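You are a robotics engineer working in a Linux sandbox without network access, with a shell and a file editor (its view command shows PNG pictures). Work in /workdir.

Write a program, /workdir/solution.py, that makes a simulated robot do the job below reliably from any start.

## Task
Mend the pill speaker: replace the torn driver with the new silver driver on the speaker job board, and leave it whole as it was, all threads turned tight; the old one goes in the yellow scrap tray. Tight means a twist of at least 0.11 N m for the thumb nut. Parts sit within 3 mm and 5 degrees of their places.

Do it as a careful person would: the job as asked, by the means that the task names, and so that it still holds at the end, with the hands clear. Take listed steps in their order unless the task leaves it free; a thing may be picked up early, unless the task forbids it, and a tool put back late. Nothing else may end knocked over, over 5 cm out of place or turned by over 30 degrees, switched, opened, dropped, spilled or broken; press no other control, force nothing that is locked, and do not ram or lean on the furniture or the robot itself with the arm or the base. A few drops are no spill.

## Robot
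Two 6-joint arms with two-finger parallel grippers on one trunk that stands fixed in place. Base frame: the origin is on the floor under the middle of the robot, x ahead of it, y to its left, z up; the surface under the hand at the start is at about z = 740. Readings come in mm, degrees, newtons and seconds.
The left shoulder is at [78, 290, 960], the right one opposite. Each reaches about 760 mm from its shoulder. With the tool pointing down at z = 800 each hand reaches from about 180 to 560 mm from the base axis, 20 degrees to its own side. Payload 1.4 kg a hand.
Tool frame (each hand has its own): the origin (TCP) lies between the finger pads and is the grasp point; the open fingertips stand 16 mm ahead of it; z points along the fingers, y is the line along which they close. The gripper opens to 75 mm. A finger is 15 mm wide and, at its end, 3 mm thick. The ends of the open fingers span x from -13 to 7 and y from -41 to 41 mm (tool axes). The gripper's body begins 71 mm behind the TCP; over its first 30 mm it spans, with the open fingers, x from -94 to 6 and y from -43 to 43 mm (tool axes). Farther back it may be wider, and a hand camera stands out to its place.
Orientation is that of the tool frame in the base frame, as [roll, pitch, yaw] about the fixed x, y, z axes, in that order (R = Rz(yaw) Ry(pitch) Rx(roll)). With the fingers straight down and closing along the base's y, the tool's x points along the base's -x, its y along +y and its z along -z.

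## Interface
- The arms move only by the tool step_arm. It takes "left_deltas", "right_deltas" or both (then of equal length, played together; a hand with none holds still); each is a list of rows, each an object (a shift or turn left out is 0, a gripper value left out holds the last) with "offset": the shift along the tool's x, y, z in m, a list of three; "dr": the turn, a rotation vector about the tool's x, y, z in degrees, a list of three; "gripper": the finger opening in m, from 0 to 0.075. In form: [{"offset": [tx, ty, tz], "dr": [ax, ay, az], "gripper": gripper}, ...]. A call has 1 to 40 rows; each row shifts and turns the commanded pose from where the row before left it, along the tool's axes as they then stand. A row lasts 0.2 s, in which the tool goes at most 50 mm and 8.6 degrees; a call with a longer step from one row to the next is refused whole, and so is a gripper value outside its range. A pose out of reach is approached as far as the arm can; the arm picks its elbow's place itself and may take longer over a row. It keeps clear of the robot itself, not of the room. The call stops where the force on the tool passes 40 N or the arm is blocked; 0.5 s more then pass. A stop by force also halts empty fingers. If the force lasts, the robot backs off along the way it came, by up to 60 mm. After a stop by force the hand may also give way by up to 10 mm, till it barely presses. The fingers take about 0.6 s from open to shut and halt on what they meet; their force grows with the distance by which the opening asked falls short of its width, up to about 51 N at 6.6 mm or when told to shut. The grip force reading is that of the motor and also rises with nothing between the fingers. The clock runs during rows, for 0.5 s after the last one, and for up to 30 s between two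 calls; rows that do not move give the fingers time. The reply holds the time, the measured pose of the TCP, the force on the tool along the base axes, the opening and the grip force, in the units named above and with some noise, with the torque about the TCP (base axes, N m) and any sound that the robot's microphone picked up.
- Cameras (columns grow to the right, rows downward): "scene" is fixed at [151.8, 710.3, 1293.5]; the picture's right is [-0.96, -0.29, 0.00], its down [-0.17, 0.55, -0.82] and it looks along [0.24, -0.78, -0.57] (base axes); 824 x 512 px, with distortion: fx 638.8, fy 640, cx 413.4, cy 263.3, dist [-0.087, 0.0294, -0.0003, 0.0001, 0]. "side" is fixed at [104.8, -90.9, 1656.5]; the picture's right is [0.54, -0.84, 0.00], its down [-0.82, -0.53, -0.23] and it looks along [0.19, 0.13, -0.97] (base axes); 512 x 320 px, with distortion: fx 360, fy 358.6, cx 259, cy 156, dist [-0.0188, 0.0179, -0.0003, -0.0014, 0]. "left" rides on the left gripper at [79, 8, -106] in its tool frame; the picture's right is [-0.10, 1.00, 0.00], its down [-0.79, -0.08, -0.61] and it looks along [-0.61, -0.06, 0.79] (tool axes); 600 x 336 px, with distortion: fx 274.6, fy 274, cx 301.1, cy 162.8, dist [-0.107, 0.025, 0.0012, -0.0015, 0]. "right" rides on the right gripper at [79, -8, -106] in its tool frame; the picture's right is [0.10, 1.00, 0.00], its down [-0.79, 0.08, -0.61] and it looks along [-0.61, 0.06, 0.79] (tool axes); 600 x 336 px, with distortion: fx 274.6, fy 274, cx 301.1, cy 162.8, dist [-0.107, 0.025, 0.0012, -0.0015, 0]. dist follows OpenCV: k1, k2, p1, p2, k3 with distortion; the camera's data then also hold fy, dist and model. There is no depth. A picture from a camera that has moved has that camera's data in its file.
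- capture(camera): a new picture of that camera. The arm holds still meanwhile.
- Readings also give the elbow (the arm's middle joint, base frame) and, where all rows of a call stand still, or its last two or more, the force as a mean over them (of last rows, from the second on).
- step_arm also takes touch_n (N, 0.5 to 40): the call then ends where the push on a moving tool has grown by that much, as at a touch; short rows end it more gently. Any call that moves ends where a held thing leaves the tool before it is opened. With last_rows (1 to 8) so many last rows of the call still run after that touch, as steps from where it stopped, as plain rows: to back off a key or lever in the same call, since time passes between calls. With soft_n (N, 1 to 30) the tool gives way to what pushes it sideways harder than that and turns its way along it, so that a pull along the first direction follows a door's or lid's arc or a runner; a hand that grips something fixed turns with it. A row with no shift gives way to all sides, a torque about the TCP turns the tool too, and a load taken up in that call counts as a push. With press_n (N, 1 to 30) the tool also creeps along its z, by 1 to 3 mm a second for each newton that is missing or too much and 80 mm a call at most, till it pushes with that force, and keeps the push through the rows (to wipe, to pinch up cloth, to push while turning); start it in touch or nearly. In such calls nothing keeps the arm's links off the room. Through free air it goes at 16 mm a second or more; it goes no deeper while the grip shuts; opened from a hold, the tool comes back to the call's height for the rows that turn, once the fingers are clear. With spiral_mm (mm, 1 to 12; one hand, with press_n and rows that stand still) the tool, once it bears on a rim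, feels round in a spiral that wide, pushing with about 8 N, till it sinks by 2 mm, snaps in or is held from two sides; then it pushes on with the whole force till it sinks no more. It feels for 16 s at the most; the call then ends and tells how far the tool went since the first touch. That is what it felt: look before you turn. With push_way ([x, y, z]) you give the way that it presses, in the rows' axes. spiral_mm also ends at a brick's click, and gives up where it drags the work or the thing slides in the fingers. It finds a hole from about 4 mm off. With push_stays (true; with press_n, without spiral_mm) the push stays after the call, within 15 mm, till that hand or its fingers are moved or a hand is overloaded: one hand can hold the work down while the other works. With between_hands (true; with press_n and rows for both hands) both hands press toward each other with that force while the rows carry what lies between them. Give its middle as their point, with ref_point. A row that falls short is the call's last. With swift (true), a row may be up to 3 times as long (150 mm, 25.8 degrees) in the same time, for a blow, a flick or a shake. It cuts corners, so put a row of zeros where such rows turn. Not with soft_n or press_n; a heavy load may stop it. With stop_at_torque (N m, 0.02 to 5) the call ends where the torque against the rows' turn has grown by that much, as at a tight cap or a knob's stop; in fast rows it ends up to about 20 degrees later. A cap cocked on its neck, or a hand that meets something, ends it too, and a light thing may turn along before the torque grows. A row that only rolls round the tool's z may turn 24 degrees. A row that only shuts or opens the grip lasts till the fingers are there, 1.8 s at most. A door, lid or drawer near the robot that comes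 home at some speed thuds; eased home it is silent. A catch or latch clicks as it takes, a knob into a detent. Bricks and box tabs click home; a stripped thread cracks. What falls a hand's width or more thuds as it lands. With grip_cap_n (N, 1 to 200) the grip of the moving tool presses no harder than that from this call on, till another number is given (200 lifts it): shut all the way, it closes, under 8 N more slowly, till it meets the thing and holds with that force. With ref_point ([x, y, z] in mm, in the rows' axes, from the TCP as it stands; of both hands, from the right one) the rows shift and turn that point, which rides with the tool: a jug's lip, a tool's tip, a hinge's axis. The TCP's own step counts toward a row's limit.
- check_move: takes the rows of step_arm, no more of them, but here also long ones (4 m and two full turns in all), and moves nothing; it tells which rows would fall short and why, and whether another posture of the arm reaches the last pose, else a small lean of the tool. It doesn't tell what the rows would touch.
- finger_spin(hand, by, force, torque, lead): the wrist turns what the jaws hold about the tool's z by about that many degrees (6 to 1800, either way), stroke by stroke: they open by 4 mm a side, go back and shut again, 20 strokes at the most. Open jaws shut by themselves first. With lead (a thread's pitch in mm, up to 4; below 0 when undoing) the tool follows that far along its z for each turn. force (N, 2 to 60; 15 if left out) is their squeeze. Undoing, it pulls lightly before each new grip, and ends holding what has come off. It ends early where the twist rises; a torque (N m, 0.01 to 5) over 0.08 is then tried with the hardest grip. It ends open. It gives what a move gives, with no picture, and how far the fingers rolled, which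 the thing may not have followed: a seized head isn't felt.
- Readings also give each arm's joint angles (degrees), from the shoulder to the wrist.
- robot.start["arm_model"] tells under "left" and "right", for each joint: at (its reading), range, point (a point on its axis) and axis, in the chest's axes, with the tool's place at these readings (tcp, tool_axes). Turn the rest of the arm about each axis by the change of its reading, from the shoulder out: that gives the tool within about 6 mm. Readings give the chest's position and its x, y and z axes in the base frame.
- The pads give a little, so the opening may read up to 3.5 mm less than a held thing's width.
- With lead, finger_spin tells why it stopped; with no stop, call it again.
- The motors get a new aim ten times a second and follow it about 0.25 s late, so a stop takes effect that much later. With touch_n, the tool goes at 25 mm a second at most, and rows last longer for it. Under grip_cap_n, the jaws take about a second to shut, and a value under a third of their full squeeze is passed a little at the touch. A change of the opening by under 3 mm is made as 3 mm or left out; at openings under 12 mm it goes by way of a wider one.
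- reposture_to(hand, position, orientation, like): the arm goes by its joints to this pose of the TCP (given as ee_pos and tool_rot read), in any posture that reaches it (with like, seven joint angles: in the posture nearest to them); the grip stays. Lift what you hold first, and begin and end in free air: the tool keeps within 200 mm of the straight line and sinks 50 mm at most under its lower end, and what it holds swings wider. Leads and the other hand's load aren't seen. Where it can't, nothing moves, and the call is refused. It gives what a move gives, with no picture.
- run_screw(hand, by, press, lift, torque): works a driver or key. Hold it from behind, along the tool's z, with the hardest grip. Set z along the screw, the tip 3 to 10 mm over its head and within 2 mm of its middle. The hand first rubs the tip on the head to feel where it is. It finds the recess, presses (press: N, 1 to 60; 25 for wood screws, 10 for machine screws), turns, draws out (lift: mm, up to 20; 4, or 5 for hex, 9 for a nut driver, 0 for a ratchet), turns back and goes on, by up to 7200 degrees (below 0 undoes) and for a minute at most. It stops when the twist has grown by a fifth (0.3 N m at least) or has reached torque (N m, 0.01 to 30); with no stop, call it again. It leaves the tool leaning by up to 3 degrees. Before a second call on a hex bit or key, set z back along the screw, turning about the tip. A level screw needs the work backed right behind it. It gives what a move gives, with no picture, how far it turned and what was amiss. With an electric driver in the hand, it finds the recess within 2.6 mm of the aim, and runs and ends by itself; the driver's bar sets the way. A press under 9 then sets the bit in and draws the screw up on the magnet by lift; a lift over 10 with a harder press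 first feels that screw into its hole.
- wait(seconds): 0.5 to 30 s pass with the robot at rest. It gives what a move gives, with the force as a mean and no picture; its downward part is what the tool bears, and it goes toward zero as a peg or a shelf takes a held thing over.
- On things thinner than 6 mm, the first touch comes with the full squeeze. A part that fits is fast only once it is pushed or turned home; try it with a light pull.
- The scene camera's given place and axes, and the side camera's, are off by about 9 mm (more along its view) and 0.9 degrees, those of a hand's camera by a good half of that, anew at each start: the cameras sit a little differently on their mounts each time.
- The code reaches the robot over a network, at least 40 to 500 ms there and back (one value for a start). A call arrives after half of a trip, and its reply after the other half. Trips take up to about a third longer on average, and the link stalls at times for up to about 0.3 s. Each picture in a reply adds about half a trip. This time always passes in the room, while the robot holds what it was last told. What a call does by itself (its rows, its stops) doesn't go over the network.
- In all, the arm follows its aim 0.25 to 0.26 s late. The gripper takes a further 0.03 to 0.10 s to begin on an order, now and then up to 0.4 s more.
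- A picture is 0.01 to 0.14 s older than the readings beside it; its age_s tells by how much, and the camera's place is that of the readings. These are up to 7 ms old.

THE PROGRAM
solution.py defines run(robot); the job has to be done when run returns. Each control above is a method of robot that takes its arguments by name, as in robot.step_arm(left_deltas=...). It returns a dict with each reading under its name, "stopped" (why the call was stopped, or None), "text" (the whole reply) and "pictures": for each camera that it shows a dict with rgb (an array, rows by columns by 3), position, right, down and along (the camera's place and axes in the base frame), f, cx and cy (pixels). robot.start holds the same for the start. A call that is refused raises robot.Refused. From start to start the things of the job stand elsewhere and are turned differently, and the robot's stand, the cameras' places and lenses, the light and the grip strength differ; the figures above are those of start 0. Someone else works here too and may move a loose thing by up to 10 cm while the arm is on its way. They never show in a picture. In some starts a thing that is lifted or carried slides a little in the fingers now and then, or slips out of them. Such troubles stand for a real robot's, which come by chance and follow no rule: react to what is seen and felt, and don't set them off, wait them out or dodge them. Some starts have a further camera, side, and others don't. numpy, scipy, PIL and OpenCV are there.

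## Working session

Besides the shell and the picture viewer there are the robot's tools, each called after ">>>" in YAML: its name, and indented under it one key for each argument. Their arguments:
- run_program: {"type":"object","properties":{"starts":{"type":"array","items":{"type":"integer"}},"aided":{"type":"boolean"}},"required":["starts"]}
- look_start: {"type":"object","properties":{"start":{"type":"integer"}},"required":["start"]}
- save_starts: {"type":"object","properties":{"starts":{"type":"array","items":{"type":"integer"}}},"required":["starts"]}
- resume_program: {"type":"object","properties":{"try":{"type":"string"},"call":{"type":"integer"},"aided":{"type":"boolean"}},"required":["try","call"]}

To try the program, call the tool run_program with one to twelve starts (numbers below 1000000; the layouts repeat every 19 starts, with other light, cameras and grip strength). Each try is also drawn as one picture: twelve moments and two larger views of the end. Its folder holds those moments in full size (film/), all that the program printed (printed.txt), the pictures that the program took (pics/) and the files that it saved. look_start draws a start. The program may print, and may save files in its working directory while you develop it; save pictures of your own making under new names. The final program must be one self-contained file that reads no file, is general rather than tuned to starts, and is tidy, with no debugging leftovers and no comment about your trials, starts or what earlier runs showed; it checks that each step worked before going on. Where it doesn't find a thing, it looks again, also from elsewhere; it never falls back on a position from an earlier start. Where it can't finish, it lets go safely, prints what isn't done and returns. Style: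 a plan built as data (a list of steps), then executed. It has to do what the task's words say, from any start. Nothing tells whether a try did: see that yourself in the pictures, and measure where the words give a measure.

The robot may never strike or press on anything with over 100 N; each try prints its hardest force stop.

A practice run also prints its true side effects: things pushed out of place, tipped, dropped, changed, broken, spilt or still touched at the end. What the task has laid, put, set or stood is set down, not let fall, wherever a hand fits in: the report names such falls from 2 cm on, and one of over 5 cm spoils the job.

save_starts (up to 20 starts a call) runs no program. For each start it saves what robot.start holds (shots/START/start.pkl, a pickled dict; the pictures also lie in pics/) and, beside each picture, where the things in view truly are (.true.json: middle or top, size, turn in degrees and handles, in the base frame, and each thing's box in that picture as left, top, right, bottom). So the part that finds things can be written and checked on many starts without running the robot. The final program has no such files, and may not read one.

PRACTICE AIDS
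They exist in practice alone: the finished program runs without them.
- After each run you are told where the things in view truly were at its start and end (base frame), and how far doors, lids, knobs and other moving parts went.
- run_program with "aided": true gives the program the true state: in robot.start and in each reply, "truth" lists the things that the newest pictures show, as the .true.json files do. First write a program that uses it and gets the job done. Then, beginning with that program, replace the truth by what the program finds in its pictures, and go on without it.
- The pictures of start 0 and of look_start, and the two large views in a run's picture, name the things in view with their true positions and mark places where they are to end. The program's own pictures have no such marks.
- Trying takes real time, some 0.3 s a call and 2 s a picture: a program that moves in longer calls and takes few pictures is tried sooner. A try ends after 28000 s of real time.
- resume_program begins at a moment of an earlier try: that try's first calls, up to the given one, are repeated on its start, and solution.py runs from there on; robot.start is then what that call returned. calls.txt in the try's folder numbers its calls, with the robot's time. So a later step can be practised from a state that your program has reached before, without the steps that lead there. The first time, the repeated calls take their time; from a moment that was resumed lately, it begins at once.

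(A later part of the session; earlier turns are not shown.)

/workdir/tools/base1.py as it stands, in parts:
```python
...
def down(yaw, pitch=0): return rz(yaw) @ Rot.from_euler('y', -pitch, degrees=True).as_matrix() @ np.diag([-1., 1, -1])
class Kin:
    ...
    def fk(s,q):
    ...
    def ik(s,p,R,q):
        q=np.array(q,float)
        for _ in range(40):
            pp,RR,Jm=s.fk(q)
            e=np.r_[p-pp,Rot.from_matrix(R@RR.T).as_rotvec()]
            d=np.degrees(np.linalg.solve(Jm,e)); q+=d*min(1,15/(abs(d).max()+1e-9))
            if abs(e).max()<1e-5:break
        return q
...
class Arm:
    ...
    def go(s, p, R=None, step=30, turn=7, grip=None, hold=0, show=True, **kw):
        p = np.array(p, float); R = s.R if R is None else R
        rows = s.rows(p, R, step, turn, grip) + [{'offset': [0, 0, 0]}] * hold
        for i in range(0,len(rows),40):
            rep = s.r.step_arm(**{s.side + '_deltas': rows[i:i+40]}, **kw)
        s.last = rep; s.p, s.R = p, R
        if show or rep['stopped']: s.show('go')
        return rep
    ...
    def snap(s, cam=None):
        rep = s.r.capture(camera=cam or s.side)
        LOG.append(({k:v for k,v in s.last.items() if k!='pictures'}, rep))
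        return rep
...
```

>>> run_program:
  starts: [0,7,9]
  aided: true

```text
start 0: the program ran to its end; ended at 127 s after 100 calls; force stops 0; side effects: none; picture: runs/007_start0/film.png
truly, at the start (base frame, mm): pill speaker housing middle [405.0, 91.0, 776.0], turned -109.0 degrees; silver driver middle [323.0, 259.0, 762.0], turned -83.0 degrees; pill speaker grille middle [405.0, 91.0, 790.0], turned -109.0 degrees; yellow scrap tray top [291.0, -118.0, 753.0], turned 148.0 degrees; scrap tray middle [291.0, -118.0, 759.0], turned -32.0 degrees; speaker job board middle [315.0, 46.0, 744.0], turned -89.0 degrees; parts rest middle [220.0, 44.0, 756.0], turned -89.0 degrees; solder reel middle [181.0, -340.0, 754.0], turned -85.0 degrees; speaker leaflet middle [612.0, 61.0, 873.0], turned -90.0 degrees; solder reel middle [181.0, -426.0, 754.0], turned -94.0 degrees; wooden caddy middle [421.0, -430.0, 762.0], turned -90.0 degrees
truly, at the end (base frame, mm): pill speaker housing middle [405.0, 91.0, 776.0], turned -109.0 degrees; silver driver middle [323.0, 259.0, 762.0], turned -83.0 degrees; pill speaker grille middle [405.0, 91.0, 790.0], turned -109.0 degrees; yellow scrap tray top [291.0, -118.0, 753.0], turned 148.0 degrees; solder reel middle [181.0, -340.0, 754.0], turned -85.0 degrees; solder reel middle [181.0, -426.0, 754.0], turned -94.0 degrees; flux tin middle [181.0, -510.0, 755.0], turned -90.0 degrees; scrap tray middle [291.0, -118.0, 759.0], turned -32.0 degrees; wooden caddy middle [421.0, -430.0, 762.0], turned -90.0 degrees; parts rest middle [220.0, 44.0, 756.0], turned -89.0 degrees; speaker job board middle [315.0, 46.0, 744.0], turned -89.0 degrees; blue cloth middle [597.0, 384.0, 762.0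], its own corners [[616.0, 322.0, 741.0], [536.0, 291.0, 758.0], [568.0, 447.0, 741.0], [738.0, 339.0, 760.0]], 19% lying open

start 7: the program ran to its end; ended at 106 s after 100 calls; force stops 0; side effects: none; picture: runs/007_start7/film.png
truly, at the start (base frame, mm): pill speaker housing middle [375.0, 89.0, 776.0], turned -95.0 degrees; silver driver middle [279.0, 300.0, 762.0], turned -154.0 degrees; pill speaker grille middle [375.0, 89.0, 790.0], turned -95.0 degrees; yellow scrap tray top [298.0, -128.0, 753.0], turned 173.0 degrees; scrap tray middle [298.0, -128.0, 759.0], turned -7.0 degrees; parts rest middle [217.0, 50.0, 756.0], turned -90.0 degrees; speaker job board middle [312.0, 50.0, 744.0], turned -90.0 degrees; solder reel middle [181.0, -340.0, 754.0], turned -85.0 degrees; speaker leaflet middle [611.0, 50.0, 873.0], turned -85.0 degrees; blue cloth middle [597.0, 384.0, 762.0], its own corners [[616.0, 322.0, 741.0], [536.0, 291.0, 758.0], [568.0, 447.0, 741.0], [738.0, 339.0, 760.0]], 19% lying open; solder reel middle [181.0, -426.0, 754.0], turned -94.0 degrees
truly, at the end (base frame, mm): pill speaker housing middle [375.0, 89.0, 776.0], turned -95.0 degrees; silver driver middle [279.0, 300.0, 762.0], turned -154.0 degrees; pill speaker grille middle [375.0, 89.0, 790.0], turned -95.0 degrees; yellow scrap tray top [298.0, -128.0, 753.0], turned 173.0 degrees; solder reel middle [181.0, -340.0, 754.0], turned -85.0 degrees; solder reel middle [181.0, -426.0, 754.0], turned -94.0 degrees; flux tin middle [181.0, -510.0, 755.0], turned -90.0 degrees; scrap tray middle [298.0, -128.0, 759.0], turned -7.0 degrees; wooden caddy middle [421.0, -430.0, 762.0], turned -90.0 degrees; parts rest middle [217.0,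 50.0, 756.0], turned -90.0 degrees; speaker job board middle [312.0, 50.0, 744.0], turned -90.0 degrees; blue cloth middle [597.0, 384.0, 762.0], its own corners [[616.0, 322.0, 741.0], [536.0, 291.0, 758.0], [568.0, 447.0, 741.0], [738.0, 339.0, 760.0]], 19% lying open

start 9: the program ran to its end; ended at 111 s after 100 calls; force stops 0; side effects: none; picture: runs/007_start9/film.png
truly, at the start (base frame, mm): pill speaker housing middle [418.0, 62.0, 776.0], turned -98.0 degrees; silver driver middle [407.0, 256.0, 762.0], turned 23.0 degrees; pill speaker grille middle [418.0, 62.0, 790.0], turned -98.0 degrees; yellow scrap tray top [266.0, -34.0, 753.0], turned 62.0 degrees; speaker job board middle [308.0, 98.0, 744.0], turned -92.0 degrees; parts rest middle [213.0, 102.0, 756.0], turned -92.0 degrees; scrap tray middle [266.0, -34.0, 759.0], turned -118.0 degrees; solder reel middle [181.0, -290.0, 754.0], turned -85.0 degrees; speaker leaflet middle [629.0, 17.0, 873.0], turned -91.0 degrees; solder reel middle [181.0, -376.0, 754.0], turned -94.0 degrees; wooden caddy middle [421.0, -380.0, 762.0], turned -90.0 degrees
truly, at the end (base frame, mm): pill speaker housing middle [418.0, 62.0, 776.0], turned -98.0 degrees; silver driver middle [407.0, 256.0, 762.0], turned 23.0 degrees; pill speaker grille middle [418.0, 62.0, 790.0], turned -98.0 degrees; yellow scrap tray top [266.0, -34.0, 753.0], turned 62.0 degrees; solder reel middle [181.0, -290.0, 754.0], turned -85.0 degrees; solder reel middle [181.0, -376.0, 754.0], turned -94.0 degrees; flux tin middle [181.0, -460.0, 755.0], turned -90.0 degrees; wooden caddy middle [421.0, -380.0, 762.0], turned -90.0 degrees; parts rest middle [213.0, 102.0, 756.0], turned -92.0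 degrees; speaker job board middle [308.0, 98.0, 744.0], turned -92.0 degrees; scrap tray middle [266.0, -34.0, 759.0], turned -118.0 degrees; blue cloth middle [597.0, 434.0, 762.0], its own corners [[616.0, 372.0, 741.0], [536.0, 341.0, 758.0], [568.0, 497.0, 741.0], [738.0, 389.0, 760.0]], 19% lying open
```

```bash
cd /workdir; python3 -c "
import pickle,cv2,numpy as np
st,out=pickle.load(open('runs/007_start7/log.pkl','rb'))
ims=[o[4]['pictures'][o[0]]['rgb'][:,:,::-1] for o in out]
a=np.vstack([np.hstack([ims[i],ims[i+5]]) for i in (1,16)])
cv2.imwrite('tmp/a.png',cv2.resize(a,None,fx=1.5,fy=1.5,interpolation=cv2.INTER_CUBIC))"
```

```text
(no output)
```

View /workdir/tmp/a.png

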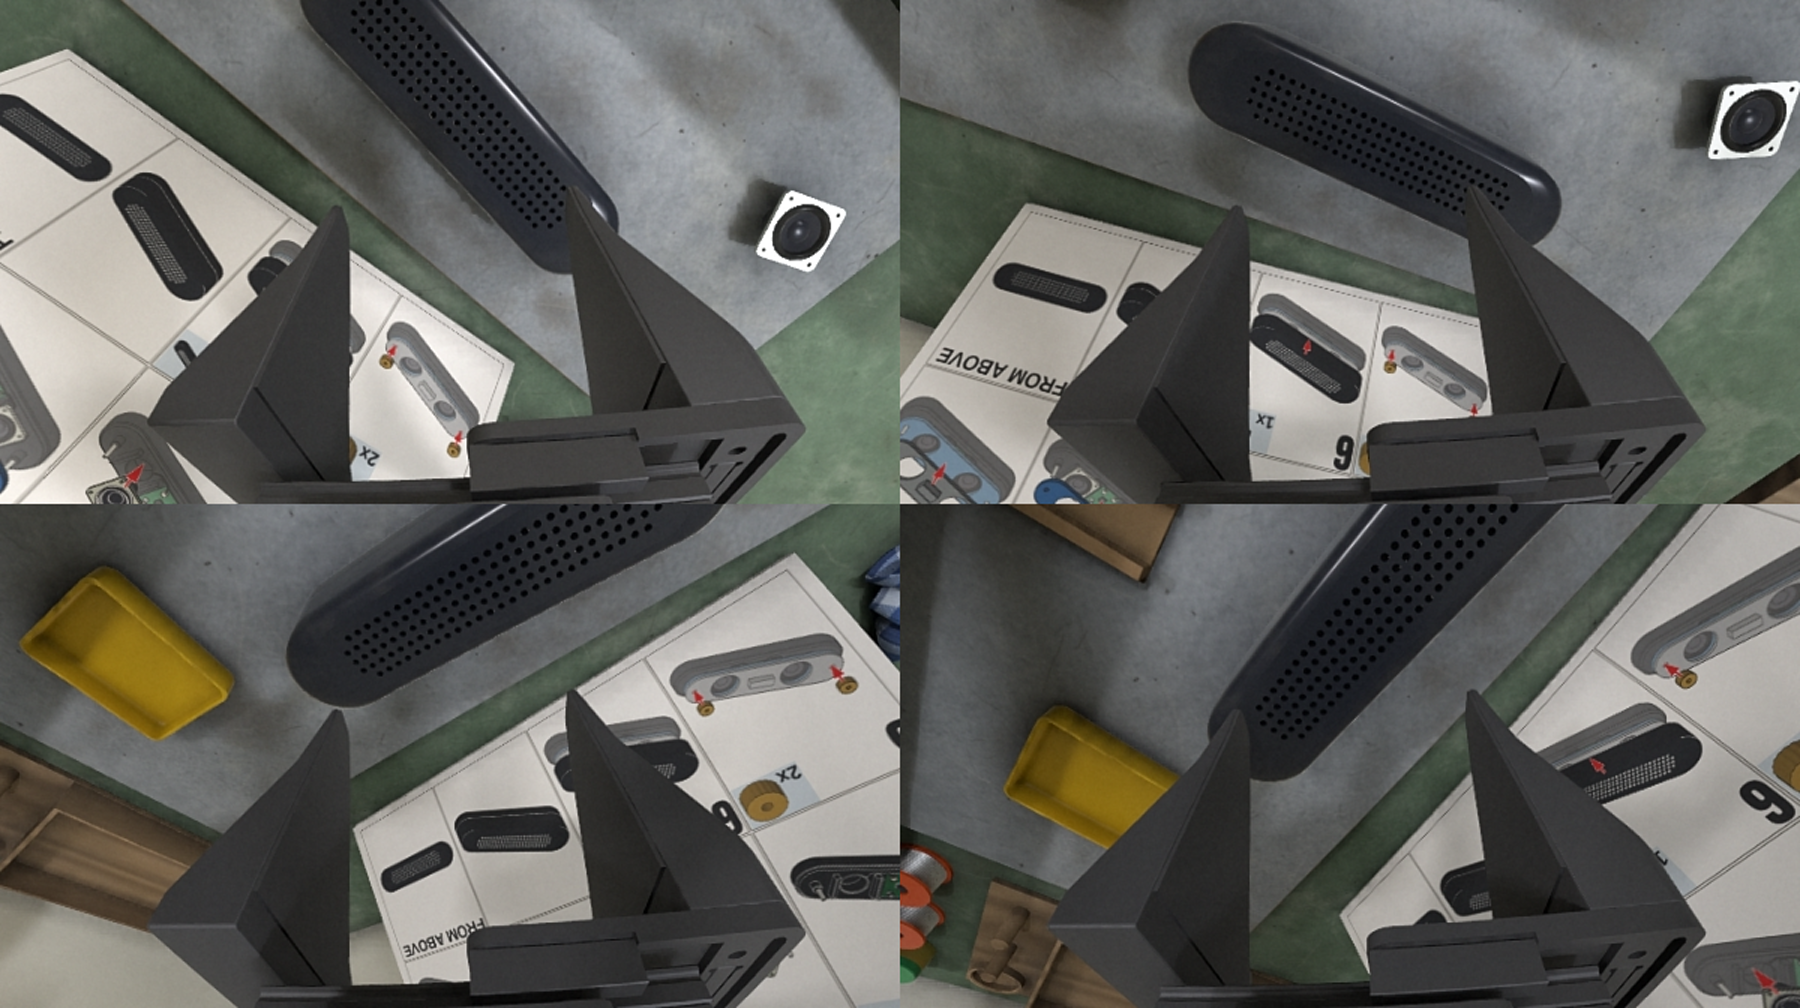

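```bash
cd /workdir; cat > tools/v0.py <<'E'
import pickle,cv2,numpy as np
from scipy.spatial.transform import Rotation as Rot
from scipy import ndimage as ndi
np.set_printoptions(precision=2, suppress=True, linewidth=200)
class Cam:
    def __init__(s,pic):
        s.K=np.array([[pic['f'],0,pic['cx']],[0,pic['fy'],pic['cy']],[0,0,1.]]); s.d=np.array(pic['dist'],float)
        s.R=Rot.from_matrix(np.array([pic['right'],pic['down'],pic['along']]).T).as_matrix(); s.p=np.array(pic['position'],float); s.rgb=pic['rgb']
    def proj(s,X):
        c=(np.asarray(X,float)-s.p)@s.R; x=c[...,0]/c[...,2]; y=c[...,1]/c[...,2]; r=x*x+y*y; k1,k2,p1,p2,k3=s.d
        g=1+k1*r+k2*r*r
        return np.stack([s.K[0,0]*(x*g+2*p1*x*y+p2*(r+2*x*x))+s.K[0,2], s.K[1,1]*(y*g+p1*(r+2*y*y)+2*p2*x*y)+s.K[1,2]],-1)
    def rays(s,uv):
        n=cv2.undistortPointsIter(np.asarray(uv,float).reshape(-1,1,2),s.K,s.d,None,None,(3,30,1e-8))[:,0]
        return np.c_[n,np.ones(len(n))]@s.R.T
    def onz(s,uv,z):
        r=s.rays(uv); return s.p+r*((z-s.p[2])/r[:,2])[:,None]
    def ortho(s,c,yaw,w,h,res):
        xs=np.arange(-w,w+1e-6,res); ys=np.arange(h,-h-1e-6,-res)
        X=np.stack(np.broadcast_arrays(xs[None],ys[:,None],0),-1)@Rot.from_euler('z',yaw,degrees=True).as_matrix().T+c
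        uv=s.proj(X).astype(np.float32)
        return cv2.remap(s.rgb,uv[...,0],uv[...,1],cv2.INTER_CUBIC)
def holes(rgb):
    g=np.log(rgb.astype(np.float32).mean(2)+8)
    d=cv2.GaussianBlur(g,(0,0),2.6)-cv2.GaussianBlur(g,(0,0),1.1)
    m=(d==ndi.maximum_filter(d,5))&(d>0.07)
    m[:3]=m[-3:]=0;m[:,:3]=m[:,-3:]=0
    y,x=np.nonzero(m)
    dxx=d[y,x+1]-2*d[y,x]+d[y,x-1];dyy=d[y+1,x]-2*d[y,x]+d[y-1,x];dxy=(d[y+1,x+1]+d[y-1,x-1]-d[y+1,x-1]-d[y-1,x+1])/4
    gx=(d[y,x+1]-d[y,x-1])/2;gy=(d[y+1,x]-d[y-1,x])/2
    det=dxx*dyy-dxy**2
    ok=det>0.15*(dxx+dyy)**2
    det=np.where(ok,det,1)
    return np.c_[x-(dyy*gx-dxy*gy)/det,y-(dxx*gy-dxy*gx)/det][ok]
E
python3 -c "
import sys; sys.path.insert(0,'tools')
from v0 import *
st,out=pickle.load(open('runs/007_start7/log.pkl','rb'))
ims=[]
for i in (6,9,12,14):
    o=out[i];c=Cam(o[4]['pictures'][o[0]])
    im=c.ortho(np.array([375,89,809.]),85,135,32,0.2)
    im=np.clip(im*2.0,0,255).astype(np.uint8)
    P=(c.onz(holes(c.rgb),809)-[375,89,809])@Rot.from_euler('z',85,degrees=True).as_matrix()
    for x,y,_ in P:
        if abs(x)<135 and abs(y)<32: cv2.circle(im,(int((x+135)*5),int((32-y)*5)),2,(255,0,0),-1)
    ims.append(im[:,:,::-1])
cv2.imwrite('tmp/a.png',np.vstack(ims))"
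```

```text
(no output)
```

View /workdir/tmp/a.png

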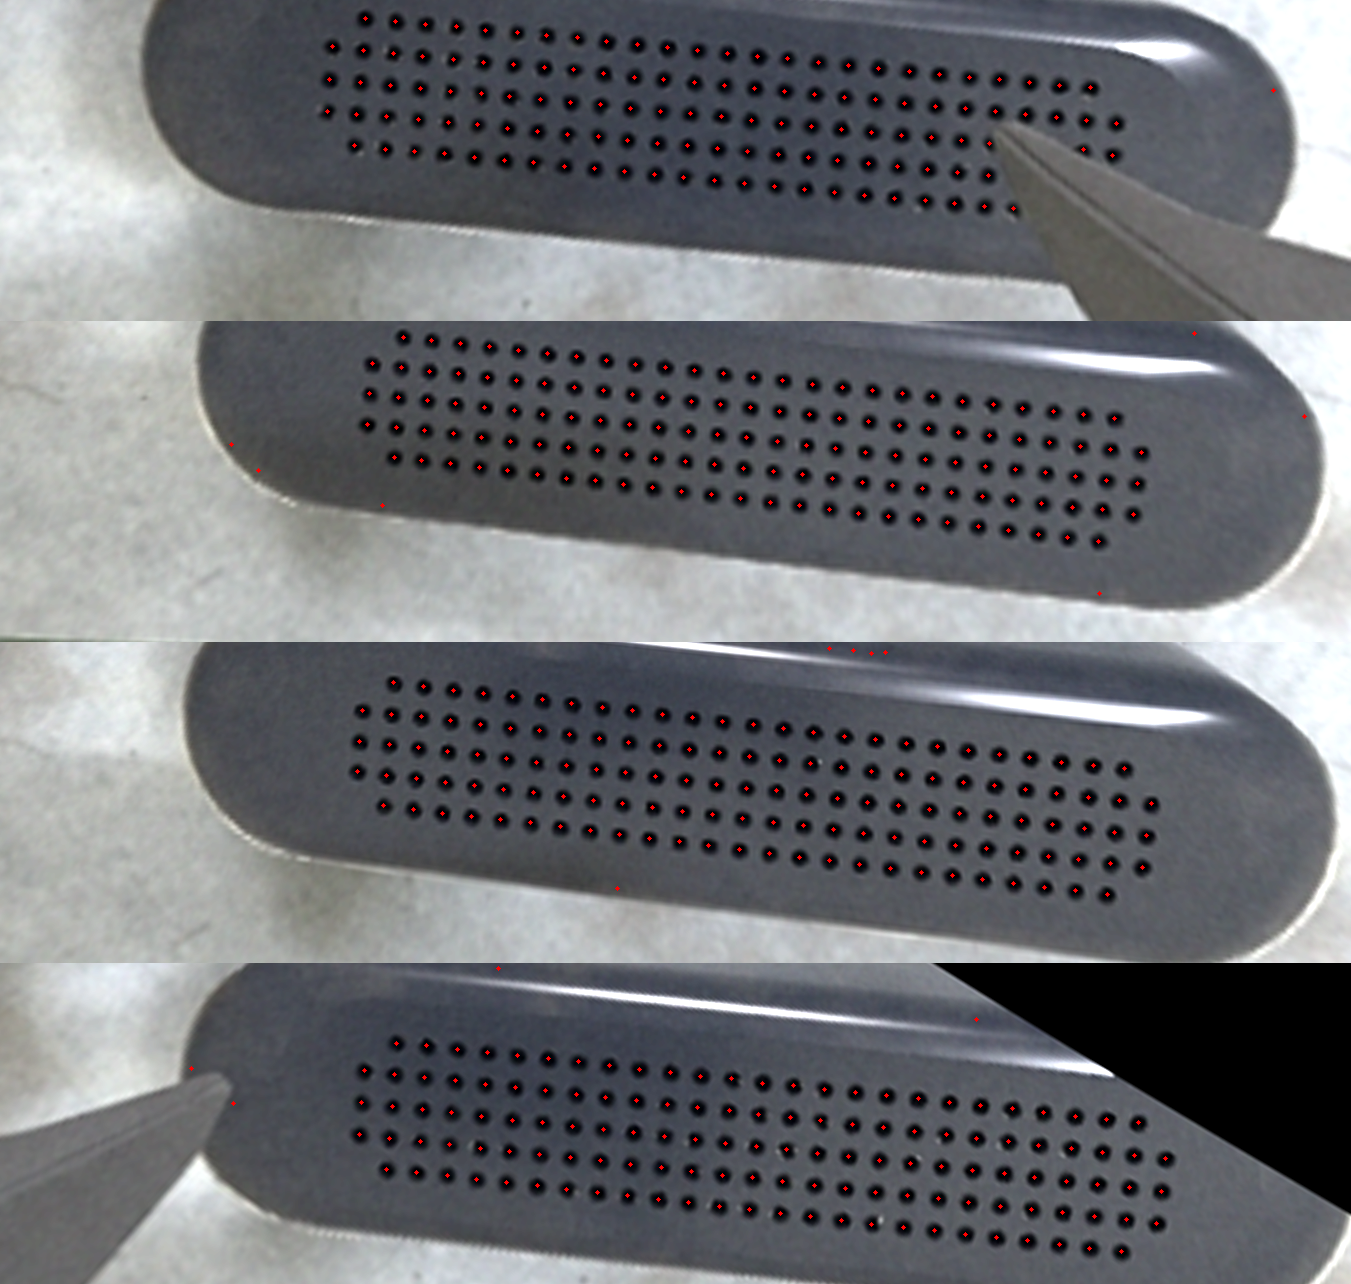

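```bash
cd /workdir; cat > tools/cal0.py <<'E'
import sys; sys.path.insert(0,'tools')
from v0 import *
from kin0 import Kin,J
from scipy.spatial import cKDTree
from scipy.optimize import least_squares
def lattice(c,ctr,yaw):
    uv=holes(c.rgb); Rz=Rot.from_euler('z',yaw,degrees=True).as_matrix()
    P=((c.onz(uv,809)-ctr)@Rz)[:,:2]; k=(abs(P[:,0])<120)&(abs(P[:,1])<50); uv,P=uv[k],P[k]
    if len(P)<40: return None
    t=cKDTree(P); d,i=t.query(P,5); good=(abs(d[:,1:]-6.1)<1.2).all(1)
    if good.sum()<10: return None
    v=(P[i[good,1:]]-P[good][:,None]).reshape(-1,2); a=np.angle(np.exp(4j*np.arctan2(v[:,1],v[:,0])).sum())/4
    g=np.nonzero(good)[0]; s=g[np.argmin(np.linalg.norm(P[g]-np.median(P[g],0),axis=1))]
    G=(P-P[s])@np.array([[np.cos(a),-np.sin(a)],[np.sin(a),np.cos(a)]])/np.median(d[good,1:])
    for r in (1.6,2.6,4.5,8,14,30):
        I=np.round(G); k=(np.linalg.norm(G-I,axis=1)<0.25)&(np.linalg.norm(I,axis=1)<r)
        if r<3: A=np.linalg.lstsq(np.c_[P[k],np.ones(k.sum())],I[k],rcond=None)[0]; G=np.c_[P,np.ones(len(P))]@A
        else: H=cv2.findHomography(P[k],I[k])[0]; G=cv2.perspectiveTransform(P[None],H)[0]
    I=np.round(G); k=np.linalg.norm(G-I,axis=1)<0.12; I,uv=I[k].astype(int),uv[k]
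    best=[]
    for dx in range(-14,15):
        for dy in range(-2,3):
            A=abs(I+[dx,dy]); ok=(A[:,0]<=13)&(A[:,1]<=2)&(A.sum(1)<15)
            best.append((ok.sum()+0.2*((A[:,0]==13)&ok).sum(),dx,dy,ok))
    best.sort(key=lambda b:-b[0]); _,dx,dy,ok=best[0]
    if best[0][0]-best[1][0]<0.3 or ok.sum()<70: return None
    return (I+[dx,dy])[ok],uv[ok]
def load(run):
    st,out=pickle.load(open(f'runs/{run}/log.pkl','rb'))
    g=[t for t in st['truth'] if t['name']=='pill speaker grille'][0]
    ctr=np.array(g['centre'][:2]+[809.]); yaw=g['yaw']+180; res=[]
    for side,p,R,last,rep in out:
        c=Cam(rep['pictures'][side]); l=lattice(c,ctr,yaw)
        if l is not None: res.append((side,p,R,last,c,l))
    return st,ctr,yaw,res
if __name__=='__main__':
  for run in ('007_start0','007_start7','007_start9'):
    st,ctr,yaw,res=load(run); Rz=Rot.from_euler('z',yaw,degrees=True).as_matrix()
    print(run,len(res))
    for py in (6,6.2,6.25,6.3,6.4,6.5):
        e=[]
        for side,p,R,last,c,(I,uv) in res:
            X=np.c_[I*[6,py],np.zeros(len(I))]
            ok,rv,tv=cv2.solvePnP(X,uv,c.K,c.d); e.append(np.sqrt(((cv2.projectPoints(X,rv,tv,c.K,c.d)[0][:,0]-uv)**2).mean()))
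        print(py,np.round(np.mean(e),4),end='; ')
    print()
E
python3 tools/cal0.py
```

```text
007_start0 42
6 0.3583; 6.2 0.1987; 6.25 0.1635; 6.3 0.1319; 6.4 0.0919; 6.5 0.1092; 
007_start7 41
6 0.3865; 6.2 0.2117; 6.25 0.1734; 6.3 0.1393; 6.4 0.0972; 6.5 0.1168; 
007_start9 42
6 0.3735; 6.2 0.2059; 6.25 0.1686; 6.3 0.1351; 6.4 0.0925; 6.5 0.1131; 
```

```bash
cd /workdir; cat > tools/cal1.py <<'E'
import sys; sys.path.insert(0,'tools')
from cal0 import *
def rpy(a): return Rot.from_euler('xyz',a,degrees=True).as_matrix()
def grav(K,q):
    p,R,Jm=K.fk(q); w=p+R@[-44,0,-110]; return -(Jm[2]+np.cross(Jm[3:].T,w-p)[:,2])/1000*9.81
for run in ('007_start0','007_start7','007_start9'):
    st,ctr,yaw,res=load(run); Rz=Rot.from_euler('z',yaw,degrees=True).as_matrix()
    for side in ('left',):
        K=Kin(st['arm_model'][side],np.array(st['chest position']),st['chest axes']); D=[]
        for sd,p,R,last,c,(I,uv) in res:
            if sd!=side: continue
            mp=np.array(last[side+'_ee_pos']);mR=rpy(last[side+'_tool_rot'])
            q=K.ik(mp,mR,np.array(last[side+'_joint angles'])[J]); qc=K.ik(p,R,q)
            X=np.c_[I*[6,6.42],np.zeros(len(I))]
            ok,rv,tv=cv2.solvePnP(X,uv,c.K,c.d); Rc=cv2.Rodrigues(rv)[0].T; pc=-Rc@tv[:,0]
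            D.append((q,qc-q,Rc,pc,mR.T@c.R,mR.T@(c.p-mp),c))
        Rm=Rot.from_matrix([d[4] for d in D]).mean().as_matrix(); pm=np.mean([d[5] for d in D],0)
        print(run,side,len(D),'mount',pm,np.std([d[5] for d in D],0))
        def f(x,mode,raw=False):
            r=[]
            for q,lag,Rc,pc,_,_,c in D:
                qq=q+x[:6]*(mode>0)+x[6:12]*grav(K,q)*(mode>1)+x[12:18]*np.clip(lag/0.5,-1,1)*(mode>2)
                p,R,_=K.fk(qq); Rk=R@Rm@Rot.from_rotvec(x[18:21],degrees=True).as_matrix(); pk=p+R@(pm+x[21:24])
                Rg=Rz@Rot.from_euler('z',x[26],degrees=True).as_matrix(); s=1+x[27]/100
                # error of the grille centre as seen
                v=Rk@(-Rc.T@pc*s)+pk-(ctr+[x[24],x[25],0])
                r.append(np.r_[v,Rot.from_matrix(Rk@Rc.T@Rg.T).as_rotvec(degrees=True)*2])
            r=np.array(r)
            if raw: return r*[1,1,1,.5,.5,.5]
            return np.r_[r.ravel(),x[:18]*0.05,x[18:24]*0.02,x[24:27]*1]
        for mode in range(4):
            x=least_squares(f,np.zeros(28),args=(mode,)).x
            print(' mode',mode,'rms',f(x,mode,True).std(0),'scale',np.round(x[27],2))
            if mode in(1,3): print('   off',x[:6],'comp',x[6:12],'bl',x[12:18],'mount',x[18:24])
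E
python3 tools/cal1.py
```

```text
007_start0 left 30 mount [  79.07    8.6  -107.41] [0.18 0.15 0.18]
 mode 0 rms [1.86 2.77 2.68 1.24 1.37 0.34] scale -7.6
 mode 1 rms [0.83 1.01 1.   0.26 0.31 0.15] scale -4.34
   off [ 0.89 -0.75  1.77 -4.78 -1.27 -1.33] comp [ 0.  0. -0. -0. -0. -0.] bl [ 0. -0.  0.  0. -0. -0.] mount [-0.32 -0.09 -0.23  3.41  4.18 -4.43]
 mode 2 rms [0.86 0.88 0.58 0.41 0.4  0.15] scale -3.82
 mode 3 rms [0.73 0.72 0.5  0.41 0.4  0.11] scale -3.43
   off [ 1.04 -6.46  5.38 -4.8  -1.1  -1.63] comp [ 0.    0.95 -0.81  0.93  4.06 -0.23] bl [-0.2  -0.08 -0.08 -0.02 -0.07  0.01] mount [-0.08 -0.27 -0.16  2.94  4.93 -0.73]
007_start7 left 29 mount [  79.12    8.64 -107.4 ] [0.13 0.14 0.16]
 mode 0 rms [1.67 1.82 2.1  1.21 1.02 0.24] scale -5.18
 mode 1 rms [0.77 0.81 1.08 0.23 0.2  0.16] scale -4.28
   off [ 0.51 -1.15  2.59 -4.72 -0.11  2.94] comp [-0.  0. -0. -0.  0.  0.] bl [-0.  0. -0. -0.  0.  0.] mount [-0.62  1.54 -1.68 -3.27 -7.72  5.18]
 mode 2 rms [0.75 0.72 0.51 0.32 0.29 0.15] scale -3.95
 mode 3 rms [0.55 0.54 0.5  0.31 0.3  0.11] scale -3.57
   off [ 0.48 -6.72  4.78 -4.92 -0.14  2.78] comp [-0.    1.01 -0.26  0.66  2.85  0.08] bl [-0.26 -0.05 -0.05 -0.   -0.1  -0.01] mount [-0.32  1.24 -1.16 -4.12 -7.55  7.61]
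007_start9 left 30 mount [  78.59    8.6  -106.76] [0.18 0.19 0.25]
 mode 0 rms [1.48 1.54 1.27 0.8  0.84 0.23] scale -4.69
 mode 1 rms [0.97 0.79 0.86 0.14 0.29 0.16] scale -3.47
   off [-0.81  0.44  0.42  1.46  0.65 -0.16] comp [ 0. -0.  0. -0.  0. -0.] bl [ 0. -0.  0.  0. -0. -0.] mount [  0.62  -0.64   0.28   7.87   0.75 -10.5 ]
 mode 2 rms [0.79 0.75 0.72 0.18 0.25 0.16] scale -4.66
 mode 3 rms [0.52 0.59 0.52 0.16 0.21 0.1 ] scale -3.62
   off [-0.75  3.08 -0.57  2.23  0.64 -0.12] comp [ 0.   -0.43 -0.26  1.35 -0.79 -0.11] bl [-0.25 -0.06 -0.   -0.08 -0.03 -0.06] mount [ 0.55 -0.65  0.36  8.18  0.59 -9.15]
```

```bash
cd /workdir
python3 -c "
import cv2,numpy as np
g=lambda f:(np.clip(cv2.imread(f)/255.,0,1)**0.6*255).astype(np.uint8)
a=g('runs/002_start0/pics/020_left.png')[115:336,100:500]
b=g('runs/002_start0/pics/022_left.png')[115:336,200:400]
c=g('runs/002_start0/pics/024_left.png')[115:336,200:400]
im=np.vstack([a,np.hstack([b,c])])
cv2.imwrite('tmp/a.png',cv2.resize(im,None,fx=3.3,fy=3.3,interpolation=cv2.INTER_CUBIC))
a=g('runs/005_start0/pics/021_scene.png')[150:330,280:460]
b=g('runs/002_start0/pics/000_scene.png')[20:200,300:480]
cv2.imwrite('tmp/b.png',cv2.resize(np.hstack([a,b]),None,fx=4,fy=4,interpolation=cv2.INTER_CUBIC))
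"
```

```text
(no output)
```

View /workdir/tmp/a.png

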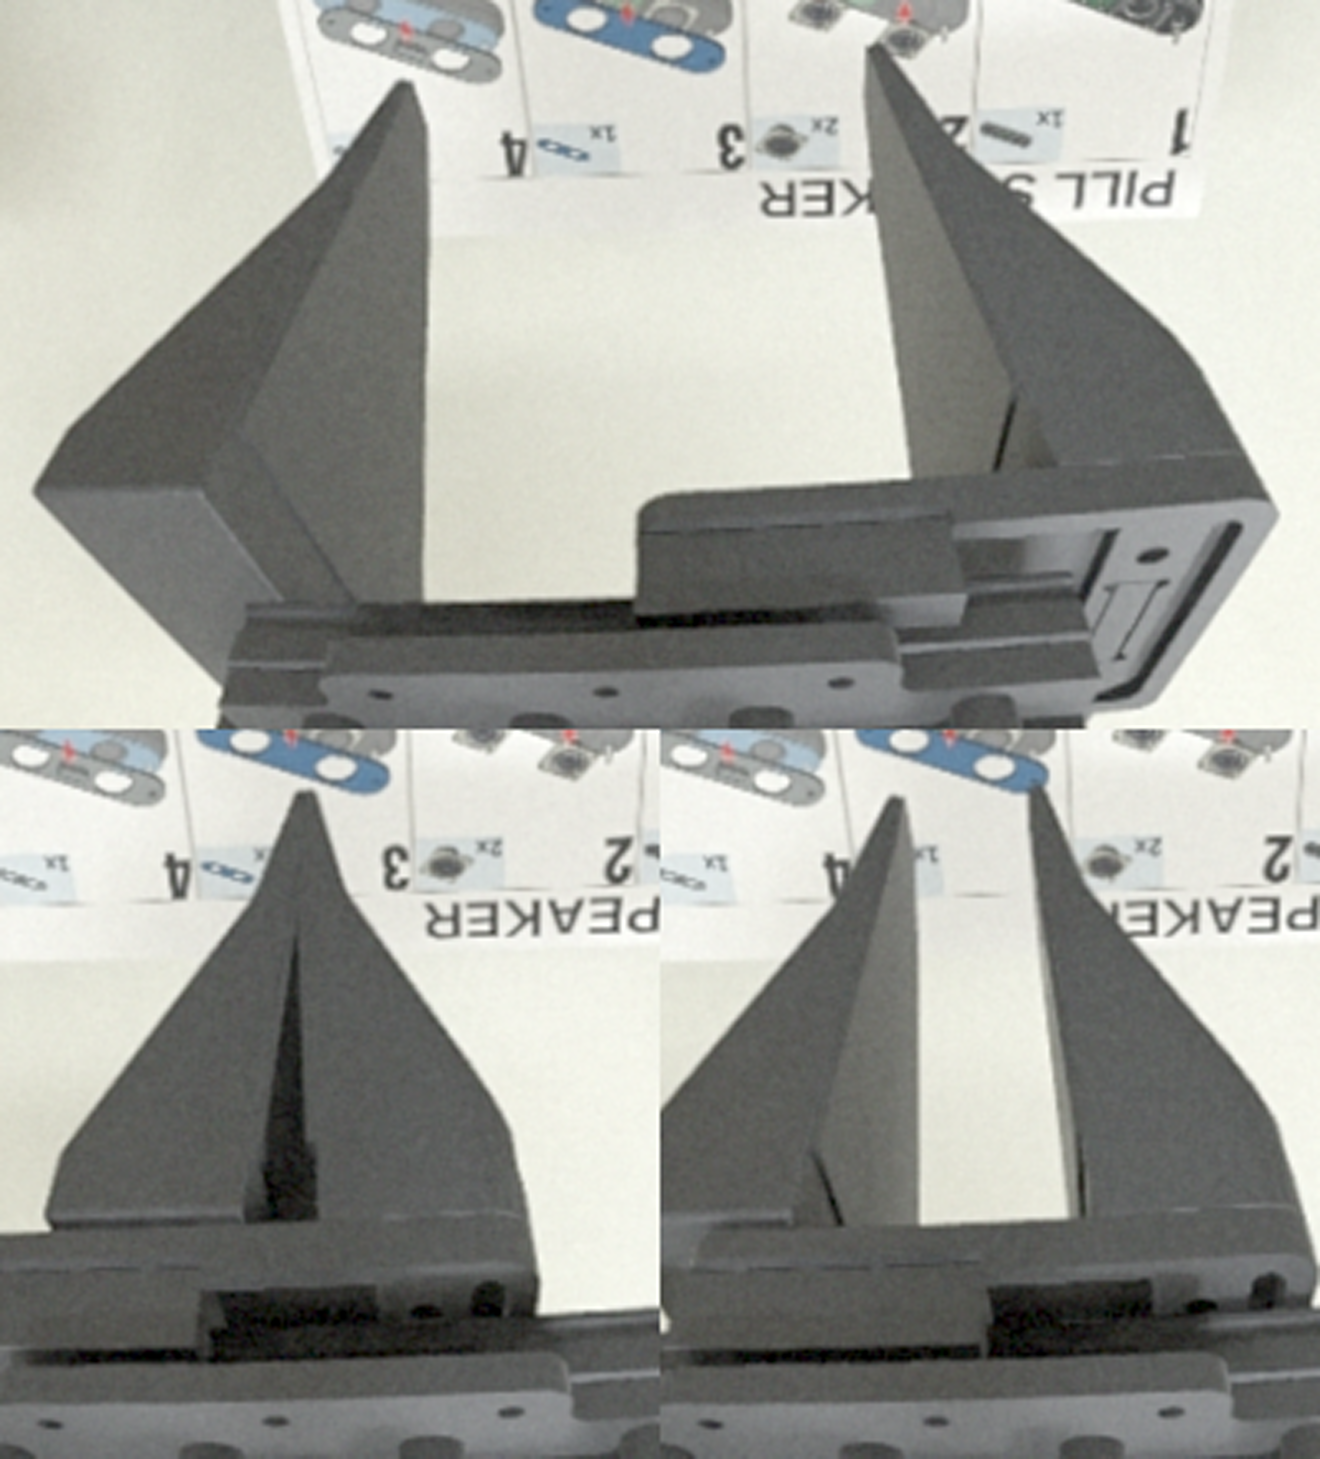

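View /workdir/tmp/b.png

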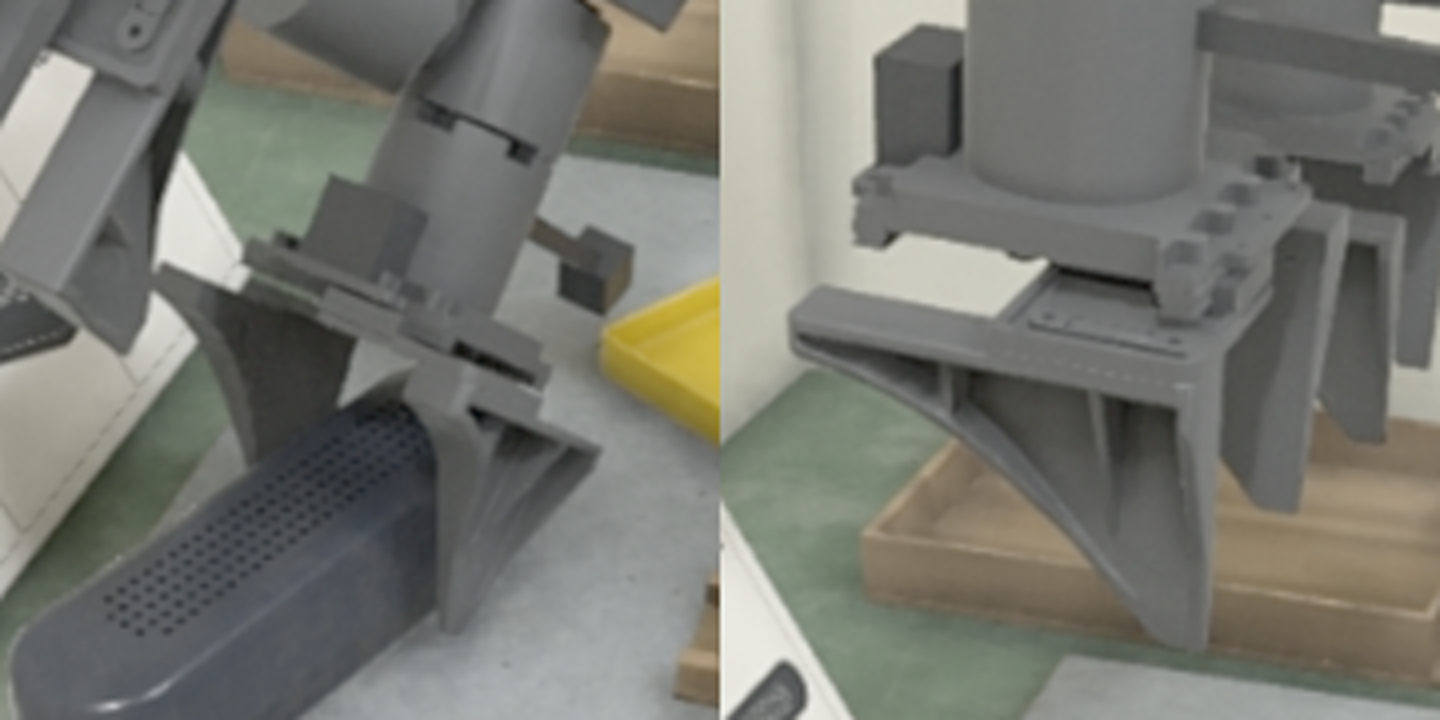

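```bash
cd /workdir; cat tools/base1.py > solution.py; cat >> solution.py <<'E'
def run(robot):
    global MODEL
    MODEL=lambda side:(robot.start['arm_model'][side],robot.start['chest position'],robot.start['chest axes'])
    L = Arm(robot, 'left'); Rr = Arm(robot, 'right')
    out=[]
    for A,sg in ((Rr,-1),(L,1)):
        A.go([300,sg*220,1000],down(0),show=False)
    for A,sg in ((Rr,-1),(L,1)):
        for w in (75,35,0):
            for k in range(2):
                A.go([360,sg*(220+40*k),1080+20*k],down(sg*(5+10*k),62+6*k),grip=w,hold=3,show=False); rep=A.snap(); out.append((A.side,w,A.last,rep))
    pickle.dump((robot.start,out), open('log.pkl', 'wb'))
E
```

```text
(no output)
```

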